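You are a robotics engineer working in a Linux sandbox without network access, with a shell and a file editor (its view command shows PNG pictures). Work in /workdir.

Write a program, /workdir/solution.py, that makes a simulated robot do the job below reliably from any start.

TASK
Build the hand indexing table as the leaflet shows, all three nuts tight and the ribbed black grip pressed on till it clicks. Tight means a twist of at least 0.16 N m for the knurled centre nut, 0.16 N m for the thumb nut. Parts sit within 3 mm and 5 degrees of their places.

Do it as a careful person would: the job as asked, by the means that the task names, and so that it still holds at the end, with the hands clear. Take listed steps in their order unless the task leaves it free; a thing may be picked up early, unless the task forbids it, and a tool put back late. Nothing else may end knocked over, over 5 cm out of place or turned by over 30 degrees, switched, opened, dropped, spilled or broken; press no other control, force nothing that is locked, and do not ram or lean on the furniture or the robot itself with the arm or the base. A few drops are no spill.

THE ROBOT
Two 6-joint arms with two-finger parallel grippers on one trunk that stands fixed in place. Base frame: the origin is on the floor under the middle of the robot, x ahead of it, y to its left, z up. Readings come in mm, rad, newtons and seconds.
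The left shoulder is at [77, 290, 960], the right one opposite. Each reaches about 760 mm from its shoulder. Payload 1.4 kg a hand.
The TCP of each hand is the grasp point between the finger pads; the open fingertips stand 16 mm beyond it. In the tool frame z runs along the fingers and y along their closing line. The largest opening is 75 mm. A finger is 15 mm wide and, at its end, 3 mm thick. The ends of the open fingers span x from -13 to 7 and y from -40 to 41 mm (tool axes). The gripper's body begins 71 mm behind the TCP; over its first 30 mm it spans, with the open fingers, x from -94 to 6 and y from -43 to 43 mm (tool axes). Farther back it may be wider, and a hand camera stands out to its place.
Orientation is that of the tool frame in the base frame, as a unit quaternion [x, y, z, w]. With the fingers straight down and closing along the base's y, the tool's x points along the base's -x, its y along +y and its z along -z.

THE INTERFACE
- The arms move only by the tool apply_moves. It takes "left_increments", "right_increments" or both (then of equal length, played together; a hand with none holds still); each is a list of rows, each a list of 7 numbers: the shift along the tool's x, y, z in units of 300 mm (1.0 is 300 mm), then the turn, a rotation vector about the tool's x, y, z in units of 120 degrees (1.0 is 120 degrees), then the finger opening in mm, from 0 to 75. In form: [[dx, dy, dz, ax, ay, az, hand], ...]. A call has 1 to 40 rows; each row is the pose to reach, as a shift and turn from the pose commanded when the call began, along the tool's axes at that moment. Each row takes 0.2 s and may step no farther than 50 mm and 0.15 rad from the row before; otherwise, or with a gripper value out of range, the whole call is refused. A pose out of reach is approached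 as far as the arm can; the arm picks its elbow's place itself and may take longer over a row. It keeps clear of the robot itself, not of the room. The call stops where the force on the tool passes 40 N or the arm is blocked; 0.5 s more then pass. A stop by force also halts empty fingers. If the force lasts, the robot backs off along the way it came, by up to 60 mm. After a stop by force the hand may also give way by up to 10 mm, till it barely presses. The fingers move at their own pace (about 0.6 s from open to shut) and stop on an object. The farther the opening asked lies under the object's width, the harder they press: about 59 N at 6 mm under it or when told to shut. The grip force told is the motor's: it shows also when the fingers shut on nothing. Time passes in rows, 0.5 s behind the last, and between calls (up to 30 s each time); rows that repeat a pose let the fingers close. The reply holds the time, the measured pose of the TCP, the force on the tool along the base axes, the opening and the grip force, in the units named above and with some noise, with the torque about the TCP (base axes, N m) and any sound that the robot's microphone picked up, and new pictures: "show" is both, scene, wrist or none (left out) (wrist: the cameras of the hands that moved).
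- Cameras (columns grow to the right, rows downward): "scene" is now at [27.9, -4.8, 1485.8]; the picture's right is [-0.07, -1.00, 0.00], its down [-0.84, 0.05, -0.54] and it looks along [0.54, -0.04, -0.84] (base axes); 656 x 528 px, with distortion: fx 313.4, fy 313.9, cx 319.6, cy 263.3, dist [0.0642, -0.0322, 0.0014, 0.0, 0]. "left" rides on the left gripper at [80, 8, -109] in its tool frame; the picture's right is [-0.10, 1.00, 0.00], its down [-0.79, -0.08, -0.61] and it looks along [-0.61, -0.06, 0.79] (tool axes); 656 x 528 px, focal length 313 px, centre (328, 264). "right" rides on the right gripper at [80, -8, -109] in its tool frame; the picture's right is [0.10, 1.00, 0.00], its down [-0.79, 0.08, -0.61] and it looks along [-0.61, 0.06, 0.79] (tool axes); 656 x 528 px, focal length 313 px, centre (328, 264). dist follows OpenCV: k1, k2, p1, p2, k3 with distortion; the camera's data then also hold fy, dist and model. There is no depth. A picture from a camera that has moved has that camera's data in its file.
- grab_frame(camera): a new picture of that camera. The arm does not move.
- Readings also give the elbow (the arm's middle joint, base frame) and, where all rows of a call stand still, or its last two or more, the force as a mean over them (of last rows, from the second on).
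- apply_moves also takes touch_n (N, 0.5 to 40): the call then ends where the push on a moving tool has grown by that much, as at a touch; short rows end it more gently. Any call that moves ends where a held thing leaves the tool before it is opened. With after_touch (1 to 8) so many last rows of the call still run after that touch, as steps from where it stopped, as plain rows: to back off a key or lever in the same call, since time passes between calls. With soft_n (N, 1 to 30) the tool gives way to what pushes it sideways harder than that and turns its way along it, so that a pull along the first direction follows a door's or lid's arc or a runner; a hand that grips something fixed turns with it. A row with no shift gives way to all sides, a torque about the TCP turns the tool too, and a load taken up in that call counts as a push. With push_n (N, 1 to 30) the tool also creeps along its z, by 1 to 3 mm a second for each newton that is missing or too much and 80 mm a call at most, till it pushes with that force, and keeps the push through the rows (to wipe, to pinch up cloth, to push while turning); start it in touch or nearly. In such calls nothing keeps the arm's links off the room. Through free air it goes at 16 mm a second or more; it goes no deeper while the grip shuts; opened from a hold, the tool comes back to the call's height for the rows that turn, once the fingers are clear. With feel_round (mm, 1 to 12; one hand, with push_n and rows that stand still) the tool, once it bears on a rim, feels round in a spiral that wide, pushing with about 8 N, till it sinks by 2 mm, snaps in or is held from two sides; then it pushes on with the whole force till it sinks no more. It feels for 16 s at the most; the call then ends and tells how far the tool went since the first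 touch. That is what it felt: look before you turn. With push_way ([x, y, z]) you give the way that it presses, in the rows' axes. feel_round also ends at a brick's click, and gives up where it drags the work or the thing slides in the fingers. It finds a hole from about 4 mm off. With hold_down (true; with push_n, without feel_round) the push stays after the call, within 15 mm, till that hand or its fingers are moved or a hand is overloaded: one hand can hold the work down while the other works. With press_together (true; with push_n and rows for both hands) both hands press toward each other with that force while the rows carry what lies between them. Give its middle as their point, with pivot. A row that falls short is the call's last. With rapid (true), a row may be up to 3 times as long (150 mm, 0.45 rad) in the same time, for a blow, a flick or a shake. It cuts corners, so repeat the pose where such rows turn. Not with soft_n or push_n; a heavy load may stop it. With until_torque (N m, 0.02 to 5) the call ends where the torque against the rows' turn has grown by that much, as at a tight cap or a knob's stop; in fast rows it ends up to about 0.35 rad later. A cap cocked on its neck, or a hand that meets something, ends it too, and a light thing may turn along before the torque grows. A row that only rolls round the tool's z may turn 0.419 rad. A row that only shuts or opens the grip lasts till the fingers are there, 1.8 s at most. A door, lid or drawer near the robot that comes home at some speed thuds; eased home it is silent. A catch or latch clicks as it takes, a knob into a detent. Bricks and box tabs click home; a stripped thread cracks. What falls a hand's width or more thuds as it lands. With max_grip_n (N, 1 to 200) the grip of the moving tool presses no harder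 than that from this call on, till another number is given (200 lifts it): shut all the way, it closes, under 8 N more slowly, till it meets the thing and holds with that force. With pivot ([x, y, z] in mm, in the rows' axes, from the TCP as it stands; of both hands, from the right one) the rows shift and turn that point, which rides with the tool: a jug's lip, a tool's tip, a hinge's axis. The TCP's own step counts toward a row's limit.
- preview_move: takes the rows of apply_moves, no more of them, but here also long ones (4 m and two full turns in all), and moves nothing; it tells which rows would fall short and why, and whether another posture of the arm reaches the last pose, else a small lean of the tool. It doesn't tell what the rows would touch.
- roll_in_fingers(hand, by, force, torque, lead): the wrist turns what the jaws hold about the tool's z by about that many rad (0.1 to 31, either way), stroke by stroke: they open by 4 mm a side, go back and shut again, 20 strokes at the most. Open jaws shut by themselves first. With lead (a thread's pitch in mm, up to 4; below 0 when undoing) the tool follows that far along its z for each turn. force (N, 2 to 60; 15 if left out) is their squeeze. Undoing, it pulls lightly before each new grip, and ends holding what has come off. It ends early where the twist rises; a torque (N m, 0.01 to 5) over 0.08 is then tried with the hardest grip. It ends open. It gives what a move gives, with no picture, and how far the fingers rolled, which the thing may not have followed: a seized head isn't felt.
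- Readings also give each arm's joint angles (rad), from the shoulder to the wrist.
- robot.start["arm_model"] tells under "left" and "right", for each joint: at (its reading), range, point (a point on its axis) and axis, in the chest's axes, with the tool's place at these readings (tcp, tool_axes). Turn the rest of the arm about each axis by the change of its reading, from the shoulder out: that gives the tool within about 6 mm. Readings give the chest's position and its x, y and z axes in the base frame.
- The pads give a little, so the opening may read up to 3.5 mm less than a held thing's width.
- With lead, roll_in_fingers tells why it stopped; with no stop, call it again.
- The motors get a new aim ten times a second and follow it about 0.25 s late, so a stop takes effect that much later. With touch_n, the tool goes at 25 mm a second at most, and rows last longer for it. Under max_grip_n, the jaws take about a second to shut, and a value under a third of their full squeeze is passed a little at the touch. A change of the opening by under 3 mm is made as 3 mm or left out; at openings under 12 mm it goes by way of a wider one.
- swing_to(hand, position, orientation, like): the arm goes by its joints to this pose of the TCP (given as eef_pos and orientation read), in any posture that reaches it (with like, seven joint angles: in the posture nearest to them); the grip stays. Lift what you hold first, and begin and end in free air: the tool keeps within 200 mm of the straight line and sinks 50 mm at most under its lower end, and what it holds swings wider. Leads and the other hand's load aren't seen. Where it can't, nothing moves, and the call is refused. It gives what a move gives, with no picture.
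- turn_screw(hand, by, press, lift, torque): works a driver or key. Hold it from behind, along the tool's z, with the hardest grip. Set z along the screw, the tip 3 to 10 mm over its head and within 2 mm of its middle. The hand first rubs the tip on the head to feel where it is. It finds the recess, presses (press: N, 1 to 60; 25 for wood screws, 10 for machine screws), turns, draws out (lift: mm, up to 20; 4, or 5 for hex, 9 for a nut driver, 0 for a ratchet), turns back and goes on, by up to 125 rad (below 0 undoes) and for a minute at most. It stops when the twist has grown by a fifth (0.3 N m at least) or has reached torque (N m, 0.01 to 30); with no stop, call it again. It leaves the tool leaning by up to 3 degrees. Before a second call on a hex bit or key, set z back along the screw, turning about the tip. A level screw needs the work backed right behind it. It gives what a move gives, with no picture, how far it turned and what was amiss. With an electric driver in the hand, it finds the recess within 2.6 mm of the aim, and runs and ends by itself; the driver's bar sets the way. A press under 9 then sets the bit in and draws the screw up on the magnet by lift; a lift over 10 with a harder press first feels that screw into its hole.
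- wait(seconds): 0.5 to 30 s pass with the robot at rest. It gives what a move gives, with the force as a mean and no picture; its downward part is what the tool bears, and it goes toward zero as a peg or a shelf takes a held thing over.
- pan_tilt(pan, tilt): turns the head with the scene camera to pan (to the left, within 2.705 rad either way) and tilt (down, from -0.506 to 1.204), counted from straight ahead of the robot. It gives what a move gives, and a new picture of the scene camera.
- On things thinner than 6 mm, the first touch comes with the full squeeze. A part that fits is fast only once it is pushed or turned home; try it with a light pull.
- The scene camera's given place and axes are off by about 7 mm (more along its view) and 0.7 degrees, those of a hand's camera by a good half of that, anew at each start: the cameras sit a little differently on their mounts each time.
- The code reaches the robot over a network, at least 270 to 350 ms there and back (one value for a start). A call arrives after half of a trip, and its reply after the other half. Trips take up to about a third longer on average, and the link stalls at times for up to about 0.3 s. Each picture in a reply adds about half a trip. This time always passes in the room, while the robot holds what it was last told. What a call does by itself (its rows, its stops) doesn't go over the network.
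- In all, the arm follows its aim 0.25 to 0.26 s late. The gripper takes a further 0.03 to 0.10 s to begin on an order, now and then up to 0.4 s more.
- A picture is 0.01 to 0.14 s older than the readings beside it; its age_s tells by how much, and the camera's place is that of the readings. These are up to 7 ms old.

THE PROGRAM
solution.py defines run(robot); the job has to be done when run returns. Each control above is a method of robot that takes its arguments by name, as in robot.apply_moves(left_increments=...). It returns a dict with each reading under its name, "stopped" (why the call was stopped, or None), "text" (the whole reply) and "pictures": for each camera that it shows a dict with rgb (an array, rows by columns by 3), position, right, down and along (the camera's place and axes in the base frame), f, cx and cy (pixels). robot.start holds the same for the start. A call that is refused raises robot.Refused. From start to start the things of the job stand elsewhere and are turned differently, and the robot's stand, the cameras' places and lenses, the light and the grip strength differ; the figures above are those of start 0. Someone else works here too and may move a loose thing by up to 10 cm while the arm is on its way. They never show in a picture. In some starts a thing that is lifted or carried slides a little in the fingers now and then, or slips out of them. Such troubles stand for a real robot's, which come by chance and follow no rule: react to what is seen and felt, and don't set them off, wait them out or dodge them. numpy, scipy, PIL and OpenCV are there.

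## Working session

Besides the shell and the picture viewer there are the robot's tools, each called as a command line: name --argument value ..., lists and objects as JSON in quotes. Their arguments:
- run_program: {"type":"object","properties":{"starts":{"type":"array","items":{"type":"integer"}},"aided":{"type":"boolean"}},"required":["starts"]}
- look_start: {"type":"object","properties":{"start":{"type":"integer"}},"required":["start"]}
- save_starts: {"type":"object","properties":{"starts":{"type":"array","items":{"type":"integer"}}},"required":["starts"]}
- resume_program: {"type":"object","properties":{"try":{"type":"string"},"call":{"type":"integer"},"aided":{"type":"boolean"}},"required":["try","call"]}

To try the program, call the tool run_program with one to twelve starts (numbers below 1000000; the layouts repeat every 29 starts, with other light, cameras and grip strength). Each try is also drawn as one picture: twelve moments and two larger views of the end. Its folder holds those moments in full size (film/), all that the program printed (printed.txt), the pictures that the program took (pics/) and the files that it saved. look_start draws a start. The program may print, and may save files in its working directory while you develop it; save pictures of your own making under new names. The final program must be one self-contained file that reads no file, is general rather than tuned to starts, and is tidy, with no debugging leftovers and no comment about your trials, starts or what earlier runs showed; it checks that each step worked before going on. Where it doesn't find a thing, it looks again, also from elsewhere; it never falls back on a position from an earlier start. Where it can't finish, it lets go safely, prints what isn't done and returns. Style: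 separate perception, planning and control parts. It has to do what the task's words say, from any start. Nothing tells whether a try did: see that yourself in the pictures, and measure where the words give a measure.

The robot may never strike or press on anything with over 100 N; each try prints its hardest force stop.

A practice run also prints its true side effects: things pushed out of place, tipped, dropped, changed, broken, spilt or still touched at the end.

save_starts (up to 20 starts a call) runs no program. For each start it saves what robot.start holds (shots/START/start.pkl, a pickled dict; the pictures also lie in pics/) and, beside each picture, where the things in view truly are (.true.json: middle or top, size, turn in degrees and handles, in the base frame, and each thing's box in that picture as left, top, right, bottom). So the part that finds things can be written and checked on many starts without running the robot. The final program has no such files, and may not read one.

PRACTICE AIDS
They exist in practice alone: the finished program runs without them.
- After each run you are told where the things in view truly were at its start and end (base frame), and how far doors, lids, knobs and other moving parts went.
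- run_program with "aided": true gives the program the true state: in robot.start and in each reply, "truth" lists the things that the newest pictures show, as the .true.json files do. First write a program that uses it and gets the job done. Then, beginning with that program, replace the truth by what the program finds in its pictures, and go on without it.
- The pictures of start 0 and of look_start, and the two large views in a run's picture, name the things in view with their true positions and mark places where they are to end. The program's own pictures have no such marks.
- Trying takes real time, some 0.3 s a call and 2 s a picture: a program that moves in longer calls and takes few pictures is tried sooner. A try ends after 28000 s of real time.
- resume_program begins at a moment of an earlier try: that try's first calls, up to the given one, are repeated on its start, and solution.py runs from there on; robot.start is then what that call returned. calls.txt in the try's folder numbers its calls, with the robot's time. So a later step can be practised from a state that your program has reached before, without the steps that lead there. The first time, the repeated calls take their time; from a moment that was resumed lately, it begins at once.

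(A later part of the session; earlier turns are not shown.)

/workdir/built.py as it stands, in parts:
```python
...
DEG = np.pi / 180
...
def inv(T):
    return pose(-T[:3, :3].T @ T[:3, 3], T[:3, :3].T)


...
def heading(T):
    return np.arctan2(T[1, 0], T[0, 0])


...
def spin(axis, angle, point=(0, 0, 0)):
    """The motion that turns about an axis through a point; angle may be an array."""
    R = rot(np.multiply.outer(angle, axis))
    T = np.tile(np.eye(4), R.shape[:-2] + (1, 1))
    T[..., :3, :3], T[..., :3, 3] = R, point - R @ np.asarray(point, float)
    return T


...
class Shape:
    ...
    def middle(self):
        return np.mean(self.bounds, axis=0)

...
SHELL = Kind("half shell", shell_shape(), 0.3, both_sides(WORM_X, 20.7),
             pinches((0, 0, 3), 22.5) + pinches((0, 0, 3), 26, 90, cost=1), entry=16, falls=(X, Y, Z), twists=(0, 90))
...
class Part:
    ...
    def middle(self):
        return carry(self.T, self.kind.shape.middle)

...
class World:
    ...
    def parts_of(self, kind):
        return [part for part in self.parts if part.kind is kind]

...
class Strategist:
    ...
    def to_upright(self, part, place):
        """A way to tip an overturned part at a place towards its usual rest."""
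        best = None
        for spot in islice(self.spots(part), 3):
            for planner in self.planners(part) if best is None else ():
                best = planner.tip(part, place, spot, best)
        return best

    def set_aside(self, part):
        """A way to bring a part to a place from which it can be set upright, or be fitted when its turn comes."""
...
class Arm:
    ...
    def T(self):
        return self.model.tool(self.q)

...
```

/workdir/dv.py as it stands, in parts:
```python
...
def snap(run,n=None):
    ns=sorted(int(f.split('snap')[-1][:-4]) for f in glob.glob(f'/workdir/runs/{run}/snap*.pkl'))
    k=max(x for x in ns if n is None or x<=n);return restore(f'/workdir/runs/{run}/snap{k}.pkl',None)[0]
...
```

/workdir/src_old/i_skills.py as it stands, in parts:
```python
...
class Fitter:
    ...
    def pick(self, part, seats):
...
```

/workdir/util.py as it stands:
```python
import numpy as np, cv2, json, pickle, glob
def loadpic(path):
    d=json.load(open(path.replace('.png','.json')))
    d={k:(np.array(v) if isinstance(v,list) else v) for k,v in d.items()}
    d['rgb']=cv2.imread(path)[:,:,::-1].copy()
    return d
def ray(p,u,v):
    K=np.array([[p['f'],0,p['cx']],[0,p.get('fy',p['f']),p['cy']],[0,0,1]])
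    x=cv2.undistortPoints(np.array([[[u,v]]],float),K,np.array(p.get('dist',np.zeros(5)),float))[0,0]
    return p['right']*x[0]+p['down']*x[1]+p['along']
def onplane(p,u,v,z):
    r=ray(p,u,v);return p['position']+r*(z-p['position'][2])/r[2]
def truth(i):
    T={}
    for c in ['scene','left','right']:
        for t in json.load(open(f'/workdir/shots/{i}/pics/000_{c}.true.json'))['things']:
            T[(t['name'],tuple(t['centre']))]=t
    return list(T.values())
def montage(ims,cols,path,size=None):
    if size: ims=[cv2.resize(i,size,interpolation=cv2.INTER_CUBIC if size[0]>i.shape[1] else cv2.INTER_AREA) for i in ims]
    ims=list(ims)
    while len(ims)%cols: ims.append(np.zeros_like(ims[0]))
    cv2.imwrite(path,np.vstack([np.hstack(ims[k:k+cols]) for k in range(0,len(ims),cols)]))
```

View /workdir/m.png

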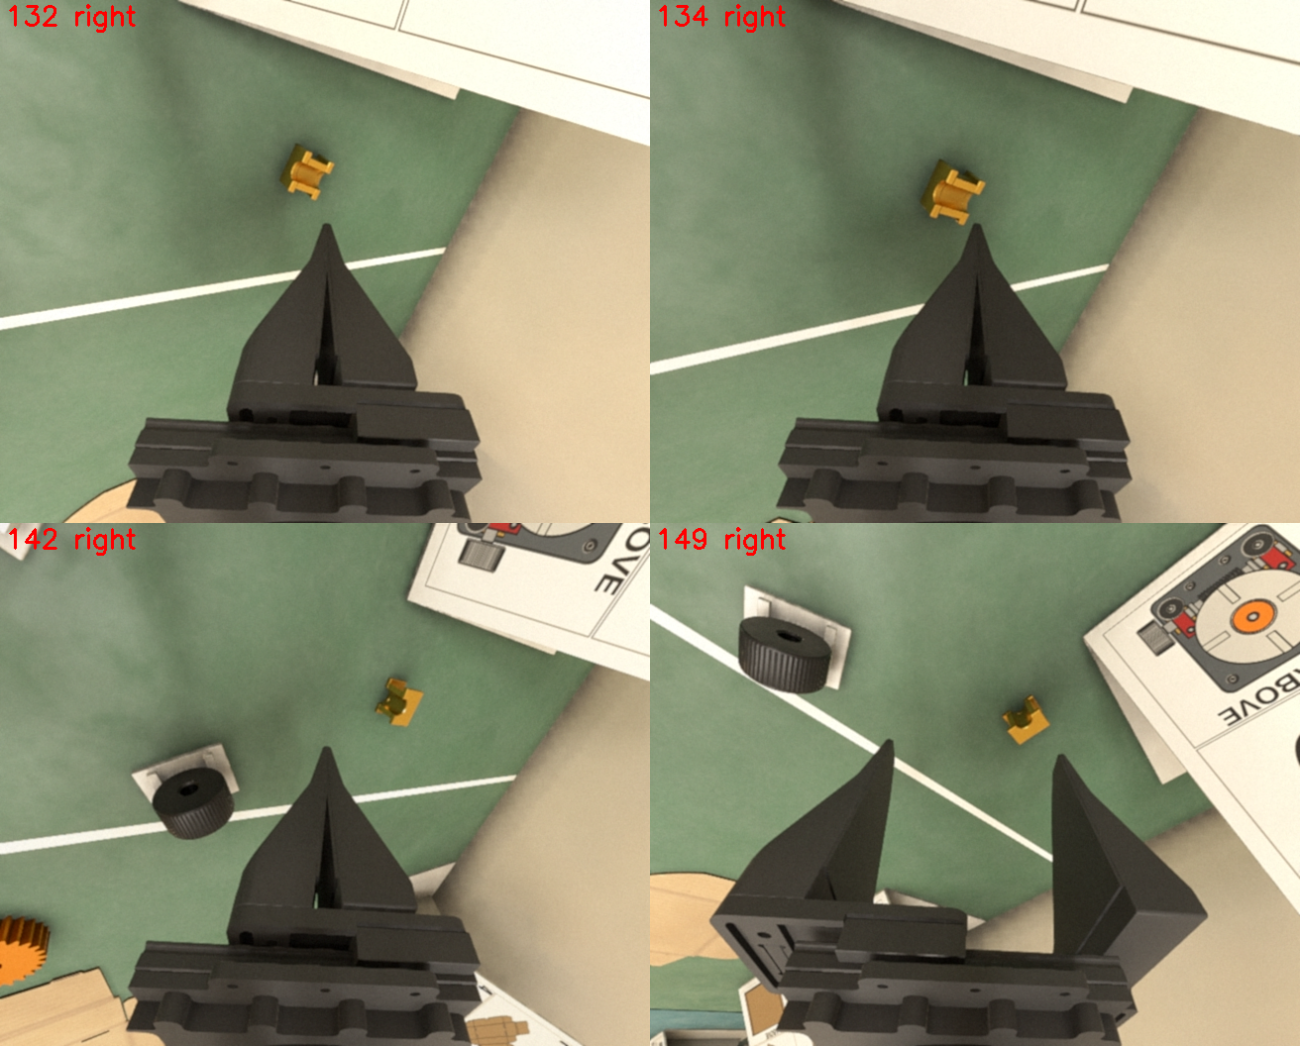

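```bash
cd /workdir && export OMP_NUM_THREADS=1 OPENBLAS_NUM_THREADS=1; ls runs/044_start152/snap*; cat > t42.py <<'E'
from dv import *
def show(pl):
    if pl is None: return None
    return type(pl).__name__,pl.arm.side,pl.pick.T[:3,3].round(1),'lean',round(np.arccos(-pl.pick.T[2,2])/DEG),'room',round(pl.pick.room,1),'cost',round(pl.cost,2),pl.goal[:3,3].round(0) if hasattr(pl,'goal') else 0
for n in(230,325,414,495,523):
    J=snap('044_start152',n);S=J.hands.strategist;W=J.world
    p=[p for p in W.parts_of(SHELL) if p.loose][0]
    print(n,p.middle.round(0),p.rest.down,'yaw',round(heading(p.T@inv(p.rest.T))/DEG),p.perched,'upright',show(S.to_upright(p,p.T)))
    pl=S.set_aside(p);print('   aside',show(pl),pl and round(heading(pl.goal@inv(p.rest.T))/DEG))
    if n>230:
        print('   ',[(y,(lambda q:q and (q.arm.side[0],round(q.pick.room,1)))(S.to_upright(p,spin(Z,y*DEG,p.middle)@p.T))) for y in range(-30,31,10)])
E
python3 t42.py; grep "hunt\|spot" runs/044_start152/log.txt | sed -n 1,30p | cut -c1-200
```

```text
runs/044_start152/snap142.pkl
runs/044_start152/snap155.pkl
runs/044_start152/snap167.pkl
runs/044_start152/snap230.pkl
runs/044_start152/snap245.pkl
runs/044_start152/snap325.pkl
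runs/044_start152/snap342.pkl
runs/044_start152/snap414.pkl
runs/044_start152/snap495.pkl
runs/044_start152/snap515.pkl
runs/044_start152/snap523.pkl
runs/044_start152/snap538.pkl
runs/044_start152/snap545.pkl
runs/044_start152/snap572.pkl
runs/044_start152/snap586.pkl
runs/044_start152/snap594.pkl
runs/044_start152/snap631.pkl
230 [ 550. -157.  748.] [0. 0. 1.] yaw -100 False upright None
   aside ('Transfer', 'right', array([ 549.6, -157.4,  758.5]), 'lean', 0, 'room', 6, 'cost', np.float64(2.96), array([291.,  18., 756.])) 60
325 [288.  13. 748.] [0. 0. 1.] yaw 60 False upright None
   aside ('Transfer', 'right', array([287.7,  12.8, 758.5]), 'lean', 0, 'room', 6, 'cost', np.float64(2.64), array([291.,  18., 756.])) 60
    [(-30, None), (-20, None), (-10, None), (0, None), (10, ('l', 6)), (20, ('l', 6)), (30, ('l', 6))]
414 [289.  14. 748.] [0. 0. 1.] yaw 59 False upright ('Transfer', 'right', array([285.5,   9. , 757.7]), 'lean', 46, 'room', np.float64(3.5), 'cost', np.float64(1.33), array([296.,  12., 755.]))
   aside ('Transfer', 'right', array([288.7,  14.3, 758.5]), 'lean', 0, 'room', 6, 'cost', np.float64(2.64), array([291.,  18., 756.])) 60
    [(-30, None), (-20, None), (-10, None), (0, ('r', np.float64(3.5))), (10, ('l', 6)), (20, ('l', 6)), (30, ('l', 6))]
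495 [289.  14. 748.] [0. 0. 1.] yaw 59 False upright ('Transfer', 'right', array([285.6,   9. , 757.7]), 'lean', 46, 'room', np.float64(3.3), 'cost', np.float64(1.73), array([296.,  12., 755.]))
   aside ('Transfer', 'left', array([288.7,  14.3, 758.5]), 'lean', 0, 'room', 6, 'cost', np.float64(2.67), array([291.,  18., 756.])) 89
    [(-30, None), (-20, None), (-10, None), (0, ('r', np.float64(3.3))), (10, ('l', 6)), (20, ('l', 6)), (30, ('l', 6))]
523 [289.  20. 748.] [0. 0. 1.] yaw 89 False upright ('Transfer', 'left', array([289.5,  25.9, 757.7]), 'lean', 46, 'room', 6, 'cost', np.float64(1.41), array([318., 182., 755.]))
   aside ('Transfer', 'left', array([289.4,  19.7, 758.5]), 'lean', 0, 'room', 6, 'cost', np.float64(2.63), array([291.,  18., 756.])) 89
    [(-30, None), (-20, ('l', 6)), (-10, ('l', 6)), (0, ('l', 6)), (10, ('l', 6)), (20, ('l', 6)), (30, None)]
[149]    spot 0.97 [ 616. -202.  756.]
[155]    hunt [ 616. -202.  756.] 46 [([242.38, 0.47], [0.45, 0.41, 0.49]), ([241.81, 0.47], [0.45, 0.42, 0.48]), ([130.38, 0.33], [0.32, 0.29, 0.34])]
[174]    spot 0.95 [ 544. -159.  757.]
[174]    hunt [ 544. -159.  757.] 57 [([213.19, 0.42], [0.4, 0.41, 0.43]), ([129.94, 0.32], [0.33, 0.27, 0.32]), ([90.28, 0.26], [0.47, 0.21, 0.46])]
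[176]    spot 0.94 [ 548. -160.  756.]
[176]    spot 0.84 [ 523. -153.  788.]
[176]    spot 0.72 [ 493. -143.  833.]
[176]    spot 0.61 [449.  72. 814.]
[176]    spot 0.37 [ 339. -393.  760.]
[176]    spot 0.28 [ 324. -367.  796.]
[176]    spot 0.22 [648. 279. 761.]
[177]    spot 0.93 [ 548. -160.  757.]
[177]    spot 0.83 [ 520. -152.  794.]
[177]    spot 0.70 [ 494. -146.  832.]
[177]    spot 0.67 [444.  72. 823.]
[177]    spot 0.30 [ 339. -390.  765.]
[177]    spot 0.22 [663. 283. 758.]
[178]    spot 0.95 [ 547. -161.  756.]
[178]    spot 0.85 [ 521. -151.  792.]
[178]    spot 0.67 [ 482. -138.  845.]
[178]    spot 0.60 [445.  75. 818.]
[178]    spot 0.44 [ 333. -388.  758.]
[178]    spot 0.33 [ 315. -365.  803.]
[178]    spot 0.22 [666. 282. 761.]
[191]    spot 0.62 [ 542. -150.  758.]
[198]    spot 0.38 [442.  81. 807.]
[204]    hunt [442.  81. 807.] 45 [([30.48, 0.2], [0.25, 0.16, 0.16]), ([21.57, 0.23], [0.24, 0.22, 0.12]), ([19.68, 0.21], [0.26, 0.17, 0.12])]
[223]    spot 0.96 [ 545. -160.  757.]
[254]    spot 0.98 [286.  13. 756.]
[254]    hunt [286.  13. 756.] 57 [([233.38, 0.45], [0.41, 0.44, 0.45]), ([222.77, 0.53], [0.5, 0.4, 0.56]), ([163.73, 0.42], [0.42, 0.42, 0.39])]
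```

```bash
cd /workdir && cat src/fx_hunt.py
```

```text
# ======================================================================================
# Perception IV: a part that has fallen may lie in any way, and on other things
# ======================================================================================

Shot = namedtuple("Shot", "view others depth maps")
Find = namedtuple("Find", "sureness T")


def is_new(point, others, distance):
    return all(np.linalg.norm((point - other)[:2]) > distance for other in others)


class Hunt:
    """Looks for one lost part in a few pictures together."""

    def __init__(self, part, world):
        self.part, self.shape, self.size, self.world, self.shots = part, part.shape, part.shape.size, world, []

    def add(self, view, others):
        """Takes in a picture, with the known bodies in its camera's frame."""
        depth, explained = view.backdrop(others)
        own = view.colours[..., [COLOURS.index(colour) for colour in set(self.shape.colours)]].max(-1)
        rays = view.rays(np.moveaxis(np.indices(depth.shape)[::-1], 0, -1)) @ view.T[:3, :3].T
        beneath = view.T[:3, 3] + rays * (BENCH + 15 - view.T[2, 3]) / np.minimum(rays[..., 2:], -0.01)
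        gain = (own - explained) * self.world.on_bench(beneath)
        wide = 0.8 * np.median(self.size) * view.f / (1.2 * (view.T[2, 3] - BENCH))
        gain = cv2.GaussianBlur(gain, (0, 0), 1.0) - np.maximum(cv2.GaussianBlur(gain, (0, 0), wide), 0)
        self.shots.append(Shot(view, others, depth, np.dstack([gain, np.minimum(own, explained)])))

    def gain(self, points):
        """How much better than the known things the part would explain the colours at sets of points in the room:
        about -1 to 1. Places where both explain them count little."""
        total = 0
        for view, _, depth, maps in self.shots:
            ahead = carry(inv(view.T), points)
            pixels = view.project(ahead)
            u, v = np.moveaxis(np.clip(pixels + 0.5, 0, view.size - 1).astype(int), -1, 0)
            seen = view.shows(pixels) & (depth[v, u] > ahead[..., 2] - 5)
            total = total + (maps[v, u] * seen[..., None]).mean(-2) / len(self.shots)
        return total[..., 0] / (1 - 0.8 * total[..., 1])

    @cached_property
    def points(self):
        """Points spread through the part, most of them just under its edges."""
        random, probes = np.random.default_rng(0), self.shape.probes
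        a, b = probes[random.integers(len(probes), size=(2, 600))]
        points = a + (b - a) * (0.02 + 0.5 * random.random((600, 1)) ** 3)
        return points[self.shape.distance(points) < 0][:100]

    def guesses(self, centre, radius, count):
        """(score, pose) at which the part's colours suit the pictures, bred from so many random ones; best first."""
        if len(self.shots) == 0:
            return []
        random, middle = np.random.default_rng(0), self.shape.middle
        places = np.mgrid[-radius:radius:4, -radius:radius:4, 6:100:8].reshape(3, -1).T + [*centre[:2], BENCH]
        places = places[self.world.on_bench(places)]
        weights = np.maximum(self.gain(places[:, None]), 0) ** 3 * np.exp((BENCH - places[:, 2]) / 40)
        if not weights.any():
            return []
        at = places[random.choice(len(places), count, p=weights / weights.sum())]
        R, rows = Rotation.random(count, random).as_matrix(), np.arange(count)
        for scale in np.geomspace(1, 0.12, 28):
            steps = scale * random.standard_normal((2, count, 12, 3)) * (np.arange(12) > 0)[:, None]
            turned, moved = rot(0.5 * steps[0]) @ R[:, None], at[:, None] + 0.16 * self.size.max() * steps[1]
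            points = (self.points - middle) @ turned.transpose(0, 1, 3, 2)
            lowest = BENCH + 0.5 - points[..., 2].min(-1)
            moved[..., 2] = np.maximum(moved[..., 2], lowest)
            scores = self.gain(points + moved[:, :, None]) - 0.002 * (moved[..., 2] - lowest)
            R, at, score = (values[rows, scores.argmax(1)] for values in (turned, moved, scores))
        return [(score[k], pose(at[k] - R[k] @ middle, R[k])) for k in np.argsort(-score)]

    def flat_guesses(self, centre, radius):
        """The poses on the bench that suit the colours best, for each picture and each way of lying."""
        for view, others, _, _ in self.shots:
            hidden = view.cover(others)
            for rest in self.part.stander.rests:
                found = search(view, self.shape, rest.T, rest.yaws, centre[:2] - radius, centre[:2] + radius, hidden, 1)
                yield from (T for score, T in found if score > 0.3)

    def spots(self, centre, radius):
        """A few points round a centre at which something unknown like the part shows."""
        found = []
        for score, T in self.guesses(centre, radius, 300):
            point = carry(T, self.shape.middle)
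            if score > 0.2 and is_new(point, found, self.size.max()) and self.world.on_bench(point):
                log('   spot %.2f' % score, point.round(0))
                found.append(point)
        return found[:3]

    def refine(self, T, shift, turn):
        """A pose that is uncertain by some mm and degrees, fitted to the edges of all pictures; and these fits."""
        cov, fits = spread(np.eye(3), shift, turn), []
        for view, others, _, _ in self.shots:
            guess = inv(view.T) @ T
            both = cov + model_noise(guess, 0.006) + spread(np.eye(3), 0.9, 0.6)
            reach = np.clip(np.sqrt(np.trace(cov[:3, :3]) / 3) * view.f / max(guess[2, 3], 50), 4, 14)
            fits.append(locate(view, self.shape, guess, both, others, reach))
            gain = cov @ np.linalg.inv(both)
            T = T @ from_twist(gain @ to_twist(inv(guess) @ fits[-1].T))
            cov = cov - gain @ (both - fits[-1].cov) @ gain.T
        return T, fits

    def borne(self, T):
        """Whether the part would lie flat on the bench at a pose, or else touch a known thing."""
        trial = copy(self.part)
        trial.put(T, 6)
        return not trial.perched or self.world.touches(self.part, T)

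    def judge(self, T, fits):
        """About how many edges a pose explains, and how sure it is."""
        supports = sorted(fit.support / self.part.kind.crispness for fit in fits if fit.count > 40)
        sunk = carry(T, self.shape.corners)[:, 2].min() < BENCH - 5
        if len(supports) < 2 or sunk or not self.world.on_bench(carry(T, self.shape.middle)):
            return 0, 0
        colour, weight = ramp(self.gain(carry(T, self.points)), 0.02, 0.3), 1 if self.borne(T) else 0.55
        edges = sum((fit.support - 0.15) * fit.count for fit in fits)
        return weight * colour * edges, weight * colour ** 0.5 * np.mean(supports[-2:])

    def find(self, spot, likely=()):
        """The pose near a spot that suits all pictures best; likely ones are tried besides the guesses."""
        def distinct(poses, count):
            kept, centre = [], pose(self.shape.middle)
            for T in poses:
                gaps = (apart(nearest(T @ self.part.stander.same, other) @ centre, other @ centre) for other in kept)
                if len(kept) < count and all(distance > 5 or angle > 14 * DEG for distance, angle in gaps):
                    kept.append(T)
            return kept

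        def ranked(found):
            return sorted(found, key=lambda pair: -self.judge(*pair)[0])

        radius = 25 + self.size.max() / 3
        guesses = self.guesses(spot, radius, 400)
        starts = distinct([T for score, T in guesses if score > max(0.1, 0.6 * guesses[0][0])], 45)
        starts += self.flat_guesses(spot, radius)
        rough = ranked([self.refine(T, max(3, self.size.max() / 16), 10) for T in starts]
                       + [self.refine(T, 2.5, 4) for T in likely])
        exact = ranked(self.refine(self.refine(T, 2, 6)[0], 0.7, 2) for T in distinct([T for T, _ in rough], 8))
        log('   hunt', spot.round(0), len(starts), [(np.round(self.judge(*e), 2).tolist(), [round(float(f.support), 2) for f in e[1]]) for e in exact[:3]])
        return Find(self.judge(*exact[0])[1], exact[0][0]) if exact else Find(0, None)
```

```bash
cd /workdir && ls && grep -n "def drag" -A60 src/g_planning.py
```

```text
__pycache__
a.txt
b.txt
base.pkl
base2.pkl
built.py
cal1.py
cal2.py
cal3.py
cal4.py
cal5.py
cal6.py
cal7.py
cal8.py
cl.py
crop.py
dbg.py
dev.py
drags.txt
dv.py
e1.py
e2.py
ed.py
exp1.py
explib.py
final.sh
fitdev.py
fr.py
hand.pkl
hu.py
kin.py
lay29.pkl
layouts.pkl
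leaf29.pkl
lf.py
lg.sh
like.pkl
lw.py
m.png
m1.png
m2.png
m3.png
mk.sh
mklay.py
mo.py
o0192_base.jpg
o0192_part.jpg
o0218_base.jpg
o0404_base.jpg
o0430_base.jpg
o0430_part.jpg
o0522_base.jpg
o0522_turn.jpg
pics
pq.py
pv.py
runs
seats.pkl
shots
shp.py
shp2.py
shp3.py
sim.py
solution.py
solution_040.py
src
src_bak_0830
src_bak_0940
src_bak_1245
src_bak_1420
src_bak_1600
src_bak_1740
src_bak_1810
src_old
start0
t1.py
t10.py
t11.py
t12.py
t13.py
t14.py
t15.py
t16.py
t17.py
t18.py
t19.py
t2.py
t20.py
t21.py
t22.py
t23.py
t24.py
t25.py
t26.py
t27.py
t28.py
t3.py
t30.py
t31.py
t32.py
t33.py
t34.py
t35.out
t35.py
t36.py
t37.py
t38.py
t39.py
t4.py
t40.py
t41.py
t42.py
t5.py
t6.py
t7.py
t8.py
t9.py
tr.sh
unused.py
util.py
v.py
x1.py
x2.py
x3.py
x4.py
x5.py
x6.py
x7.py
x8.py
x9.py
x_drop.py
x_lay.py
x_old.py
x_stop.py
zo.py
161:    def drag(self, part, point, moves, best=None):
162-        """The cheapest way to draw a part by one of some (cost, shift) moves, with the shut fingertips on a point."""
163-        turns = rot(Z * self.azimuth(point)) @ TIP_TURNS
164-        tips = np.c_[-np.tanh(6 * turns[:, 2, :2]) * [6.25, 2.8], np.full(len(turns), 15.5)]
165-        tools = np.array([pose(point - R @ tip, R) for R, tip in zip(turns, tips)])
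166-        own = 2 * (np.arccos(np.clip(-turns[:, 2, 2], -1, 1)) / 0.7) ** 2 + self.detour(tools)
167-        options = [(move_cost + own[k] + cost, k, m) for m, (move_cost, by) in enumerate(moves)
168-                   for k, cost in self.ranked(tools, shifted(tools, by), shifted(tools, 20 * Z))]
169-        stances = {}
170-        for cost, k, m in sorted(options):
171-            if best and cost >= best.cost:
172-                break
173-            if k not in stances:
174-                clear = self.clearance(shifted(tools[k], 2 * Z), 0, also=[(part.shape, part.T)], enough=1) > 0
175-                stances[k] = clear and self.stance(tools[k], [(0, 8)], 3.0)
176-            stance, by = stances[k], moves[m][1]
177-            if stance and all(self.clearance(shifted(stance.T, share * by), 0, enough=9, skim=True) > stance.room - 1
178-                              for share in (1, 0.5, 0.25, 0.75)):
179-                cost += 0.6 * (8 - stance.room)
180-                leaving = self.stance(shifted(stance.T, by + 8 * Z), [(0, 4)], 3.0)
181-                if leaving and (not best or cost < best.cost):
182-                    best = Drag(cost, part, self.arm, stance, by, leaving)
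183-        return best
184-
185-    def free(self, postures, opening, load, margin):
186-        """Whether the hand keeps margin(tool pose) on the joints' straight ways through some postures."""
187-        for q_from, q_to in zip(postures, postures[1:]):
188-            count = 2 + int(np.abs(q_to - q_from) @ JOINT_LEVERS / 14)
189-            for T in self.model.tool(np.linspace(q_from, q_to, count)[1:]):
190-                least = margin(T)
191-                if self.clearance(T, opening, load, enough=max(least, 0) + 1) <= least:
192-                    return False
193-        return True
194-
195-    def raised(self, q, height):
196-        """The joints with the hand lifted by about height, and drawn in where reach demands it."""
197-        T = self.model.tool(q)
198-        inward = unit((self.model.chain.points[0] - T[:3, 3]) * [1, 1, 0])
199-        for share in (0, 0.3, 0.6, 1):
200-            higher = self.model.joints(shifted(T, height * (Z + share * inward)))
201-            if self.model.chain.slack(higher) > 0:
202-                return higher
203-        return q - np.array([0, height / 450, 0, 0, 0, 0])
204-
205-    def route(self, q_from, q_to, opening, load=None):
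206-        """Joint waypoints of the lowest free way between two postures, or None. Away from its ends it keeps the more
207-        room the farther the load sticks out, since that may swing."""
208-        def margin(T):
209-            return min(wanted, *(room + growth * np.linalg.norm((T - end)[:2, 3]) for end, room in zip(ends, rooms)))
210-
211-        wanted = max(12, 0.25 * np.linalg.norm(carry(load[1], load[0].corners), axis=1).max()) if load else 12
212-        ends = self.model.tool(np.array([q_from, q_to]))
213-        rooms = [self.clearance(T, opening, load, enough=wanted + 2) - 2 for T in ends]
214-        for growth in (0.2, 0):
215-            for first, second in sorted(((a, b) for a in LIFTS for b in LIFTS), key=sum):
216-                postures = [self.raised(q, lift) for q, lift in ((q_from, first), (q_to, second)) if lift]
217-                if self.free([q_from, *postures, q_to], opening, load, margin):
218-                    return [*postures, q_to]
219-            wanted = 8
220-        return None
221-
--
359:    def drag(self, part):
360-        """A way to draw a part to a handier place: by its middle, by its leading end if it is long, and by its
361-        trailing side if it is tall."""
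362-        moves, best, size = self.slides(part), None, part.shape.size
363-        end = 0.27 * size.max() * part.T[:3, size.argmax()]
364-        for offset in (0 * end, end, -end) if size.max() > 2 * np.median(size) else (0 * end,):
365-            leading = [(cost + offset.any(), by) for cost, by in moves if by @ offset >= 0]
366-            for planner in self.planners(part):
367-                best = planner.drag(part, top_of(part.shape, part.T, part.middle + offset), leading, best)
368-        if best and size.min() > 0.5 * size.max():
369-            trailing = top_of(part.shape, part.T, part.middle - 5 * unit(best.by))
370-            return Planner(best.arm, self.world.bodies(part)).drag(part, trailing, [(0, best.by)]) or best
371-        return best
372-
373-    def relocate(self, part):
374-        plan = self.set_aside(part) if part.kind.seats else None
375-        return plan if plan and plan.pick.room > 3.5 else self.drag(part) or plan
376-
377-    def detours(self, parts):
378-        """Plans, or None, that set one of some parts upright, bring it elsewhere, or clear the bench round it."""
379-        for part in parts:
380-            if not part.overturned or part.rest.tippings:
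381-                yield (part.overturned and self.to_upright(part, part.T)) or self.relocate(part)
382-        gaps = {other: min(gap(part.shape, part.T, other.shape, other.T, 45) for part in parts)
383-                for other in self.world.parts if other.loose and other not in parts}
384-        yield from (self.relocate(other) for other in sorted(gaps, key=gaps.get) if gaps[other] < 45)
385-
386-    def fetch(self, parts):
387-        """The best way to bring one of some like parts to a seat, or else to a place from which that can be done."""
388-        best = None
389-        for part in parts:
390-            best = best if part.overturned else self.to_seat(part, part.T, best)
391-        if best is None:
392-            return next(filter(None, self.detours(parts)), None)
393-        awkward = not best.part.in_holder and (best.pick.room < 3 or best.part.mishaps.total() >= 2)
394-        return (awkward and self.drag(best.part)) or best._replace(final=True)
395-
396-    def in_the_way(self, kind):
397-        """The loose things that lie where the parts of a kind have to pass."""
398-        return [part for part in self.world.parts if part.loose and part.kind is not kind
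399-                and any(gap(part.shape, part.T, *body) < 4 for body in self.world.needed([kind]))]
400-
401-    def hemmed_in(self, part):
402-        """Whether the steps before a part's own will make it hard to take."""
403-        earlier = self.world.needed(STEPS[:STEPS.index(part.kind)])
404-        if part.in_holder or not any(gap(part.shape, part.T, *body, 150) < 150 for body in earlier):
405-            return False
406-        later = Strategist(self.world.foreseen(part.kind), self.arms)
407-        return not any(planner.can_take(part, 4.4) for planner in later.planners(part))
408-
409-    def laying(self, arm):
410-        """A stance in which an arm can lay its load on the bench, or let go of it just above."""
411-        part, load = arm.load.part, arm.load
412-        planner = Planner(arm, self.world.bodies(part))
413-        upright = min((set_down(part.kind.shape, load.lay @ same[:3, :3]) @ inv(load.first) for same in part.kind.same),
414-                      key=lambda T: T[2, 2])
415-        for height, spot in product((0, 4, 8), self.spots(part)):
416-            tools = pose([*spot[:2], height]) @ turns(Z, 15) @ upright
417-            for n, _ in planner.ranked(tools, shifted(tools, 30 * Z)):
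418-                stance = planner.stance(tools[n], [(min(75, load.width + 12), 4)], 1.0)
419-                if stance:
```

```bash
cd /workdir && grep -n "def find" -A60 src/j_job.py; wc -l src/*.py; cat final.sh; cat ed.py
```

```text
86:    def finds(self, part, likely):
87-        """What the hands' cameras find along the leads; each place is searched once."""
88-        searched = []
89-        for point in (point for point in self.leads(part) if is_new(point, searched, 30)):
90-            wide = self.hands.hunt(part, point)
91-            for spot in (spot for spot in wide.spots(point, 140) if is_new(spot, searched, 20)):
92-                searched.append(spot)
93-                yield (self.hands.hunt(part, spot) if is_new(spot, [point], 50) else wide).find(spot, likely)
94-            searched.append(point)
95-
96:    def find(self, part):
97-        """Looks for a part whose place isn't known, first on its seat if it was lost on the way in there."""
98-        kind, likely = part.kind, [] if part.last is None else [part.last, *self.world.nests(part)]
99-        for seat in self.world.open_seats(part) if likely else ():
100-            if np.linalg.norm(np.cross((seat - part.last)[:3, 3], kind.way)) < 15:
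101-                seat, last = nearest(seat @ kind.alike, part.last), part.last
102-                likely += [shifted(seat, -kind.way * short) for short in np.arange(0, kind.entry + 8, 5)]
103-                part.T = part.seat = seat
104-                if self.sits(None, part, kind.entry if kind.squeeze else 0):
105-                    return
106-                part.lose(last)
107-        best = Find(0.2 if part.sought else 0.3, None)
108-        for found in self.finds(part, likely):
109-            best = max(best, found, key=lambda found: found.sureness)
110-            if best.sureness > 0.45:
111-                break
112-        if best.T is None:
113-            part.sought += 1
114-            raise Trouble(f"the {kind.name} isn't to be found")
115-        part.put(best.T, 3 if self.world.touches(part, best.T) else 6)
116-        log('   FOUND', kind.name, '%.2f' % best.sureness, part.middle.round(0), 'down', part.rest.down, 'perched' if part.perched else '', 'tilt %.0f' % (np.arccos(np.clip(-best.T[2, :3] @ part.rest.down, -1, 1)) / DEG))
117-
118-    def recover(self):
119-        """Gets the hands out into free air, and empty."""
120-        for arm in self.hands.arms:
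121-            if arm.load:
122-                place = arm.T @ arm.load.T
123-                with suppress(Stopped):
124-                    arm.fingers(0)
125-                if arm.width < arm.load.width - 6:
126-                    arm.load.part.lose(place)
127-                    arm.load = None
128-            if arm.exit:
129-                self.hands.back_out(arm)
130-                arm.trust_readings()
131-            if arm.load:
132-                stance = self.hands.strategist.laying(arm)
133-                if stance is None:
134-                    raise Trouble("there is no place to lay it down")
135-                self.hands.lay(arm, stance, doubtful=True)
136-
137-    def sits(self, arm, part, height=0.0):
138-        """Whether a part is seen on its seat, or no higher over it than given; an arm that is near looks first."""
139-        for yaw in (None if arm else 0, 50, -50):
140-            eye = self.hands.look(arm) if yaw is None else self.hands.look_at(part.seat[:3, 3], yaw)
141-            short = eye and eye.see_seated(part)
142-            log('   seat', part.kind.name, short)
143-            if short is not None and short < height + 2.5:
144-                return True
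145-        return False
146-
147-    def check_seat(self, arm, part, height=0.0):
148-        if not self.sits(arm, part, height):
149-            part.lose(part.seat)
150-            raise Trouble("it isn't seen on its seat")
151-
152-    def install(self, plan):
153-        """Takes the held part to its seat and leaves it there."""
154-        hands, arm, part, kind = self.hands, plan.arm, plan.part, plan.part.kind
155-        put_on = hands.start_nut if kind.squeeze else hands.press_on if kind is GRIP else hands.feed
156-        for attempt in range(3):
--
203:    def find_strays(self):
204-        """Looks for a lost part that hasn't been looked for yet; tells whether there was one."""
205-        for part in self.world.parts:
206-            if part.kind.seats and part.T is None and not part.sought:
207-                self.find(part)
208-                return True
209-        return False
210-
211-    def square_plate(self):
212-        """Turns the face plate square if it isn't, with its nut eased; tells whether that had to be done."""
213-        (plate,), (nut,) = self.world.parts_of(PLATE), self.world.parts_of(CENTRE_NUT)
214-        eye = self.hands.look_at(plate.seat[:3, 3])
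215-        angle = eye.see_turn(plate) if eye else 0
216-        log('   plate turned %.1f' % (angle / DEG))
217-        if abs(angle) < (3.8 if nut.fitted else 2) * DEG:
218-            return False
219-        if nut.fitted:
220-            nut.fitted = False
221-            self.hands.rotate(nut, np.pi)
222-        self.hands.rotate(plate, -angle)
223-        return True
224-
225-    def prepare(self):
226-        """Does one thing that makes the bench ready for building; tells whether there was one to do."""
227-        strategist = self.hands.strategist
228-        if self.inspect() or self.find_strays():
229-            return True
230-        for part in self.world.parts:
231-            if part.kind.seats and part.loose and strategist.hemmed_in(part) and strategist.relocate(part):
232-                self.move(lambda: strategist.relocate(part))
233-                return True
234-        return False
235-
236-    def advance(self, kind):
237-        """Does one thing that brings the parts of a kind nearer to being fitted; tells whether there was one to do."""
238-        strategist = self.hands.strategist
239-        parts = [part for part in self.world.parts_of(kind) if not part.fitted]
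240-        if not parts:
241-            return kind in (PLATE, CENTRE_NUT) and self.square_plate()
242-        started, loose = [part for part in parts if part.seat is not None], [part for part in parts if part.loose]
243-        if started:
244-            self.check_seat(self.hands.tighten(started[0]) if kind.squeeze else None, started[0])
245-            started[0].fitted = True
246-        elif self.find_strays():
247-            pass
248-        elif not loose:
249-            if parts[0].sought >= SEARCHES:
250-                raise Trouble("it is gone")
251-            self.find(parts[0])
252-        elif blocking := next(filter(strategist.relocate, strategist.in_the_way(kind)), None):
253-            self.move(lambda: strategist.relocate(blocking))
254-        else:
255-            self.move(lambda: strategist.fetch([part for part in parts if part.loose]))
256-        return True
257-
258-    def persist(self, name, action):
259-        """Repeats an action till it has nothing left to do, and puts things in order after each trouble."""
260-        troubles, muddled = 0, True
261-        for _ in range(MOVES):
262-            try:
263-                if muddled:
   204 src/a_geometry.py
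   156 src/b_models.py
   292 src/c_vision.py
   130 src/d_parts.py
   130 src/e_arm_model.py
   343 src/f_world.py
   142 src/fx_hunt.py
   442 src/g_planning.py
   178 src/h_control.py
   384 src/i_skills.py
   302 src/j_job.py
  2703 total
#!/bin/bash
# the program without development lines
cd /workdir; cat src/*.py | grep -v '^\s*log(\|^\s*snapshot(' > solution.py; python3 -m py_compile solution.py && echo clean built; awk 'length>120' solution.py | wc -l
def edit(name,*pairs):
    import glob
    p=sorted(glob.glob(f"/workdir/src/{name}_*.py"))[0];s=open(p).read()
    for a,b in zip(pairs[::2],pairs[1::2]):
        if isinstance(a,tuple):
            i=s.index(a[0]);j=s.index(a[1],i) if a[1] else len(s);s=s[:i]+b+s[j:]
        else:
            assert s.count(a)==1,(s.count(a),a);s=s.replace(a,b)
    open(p,'w').write(s)
```

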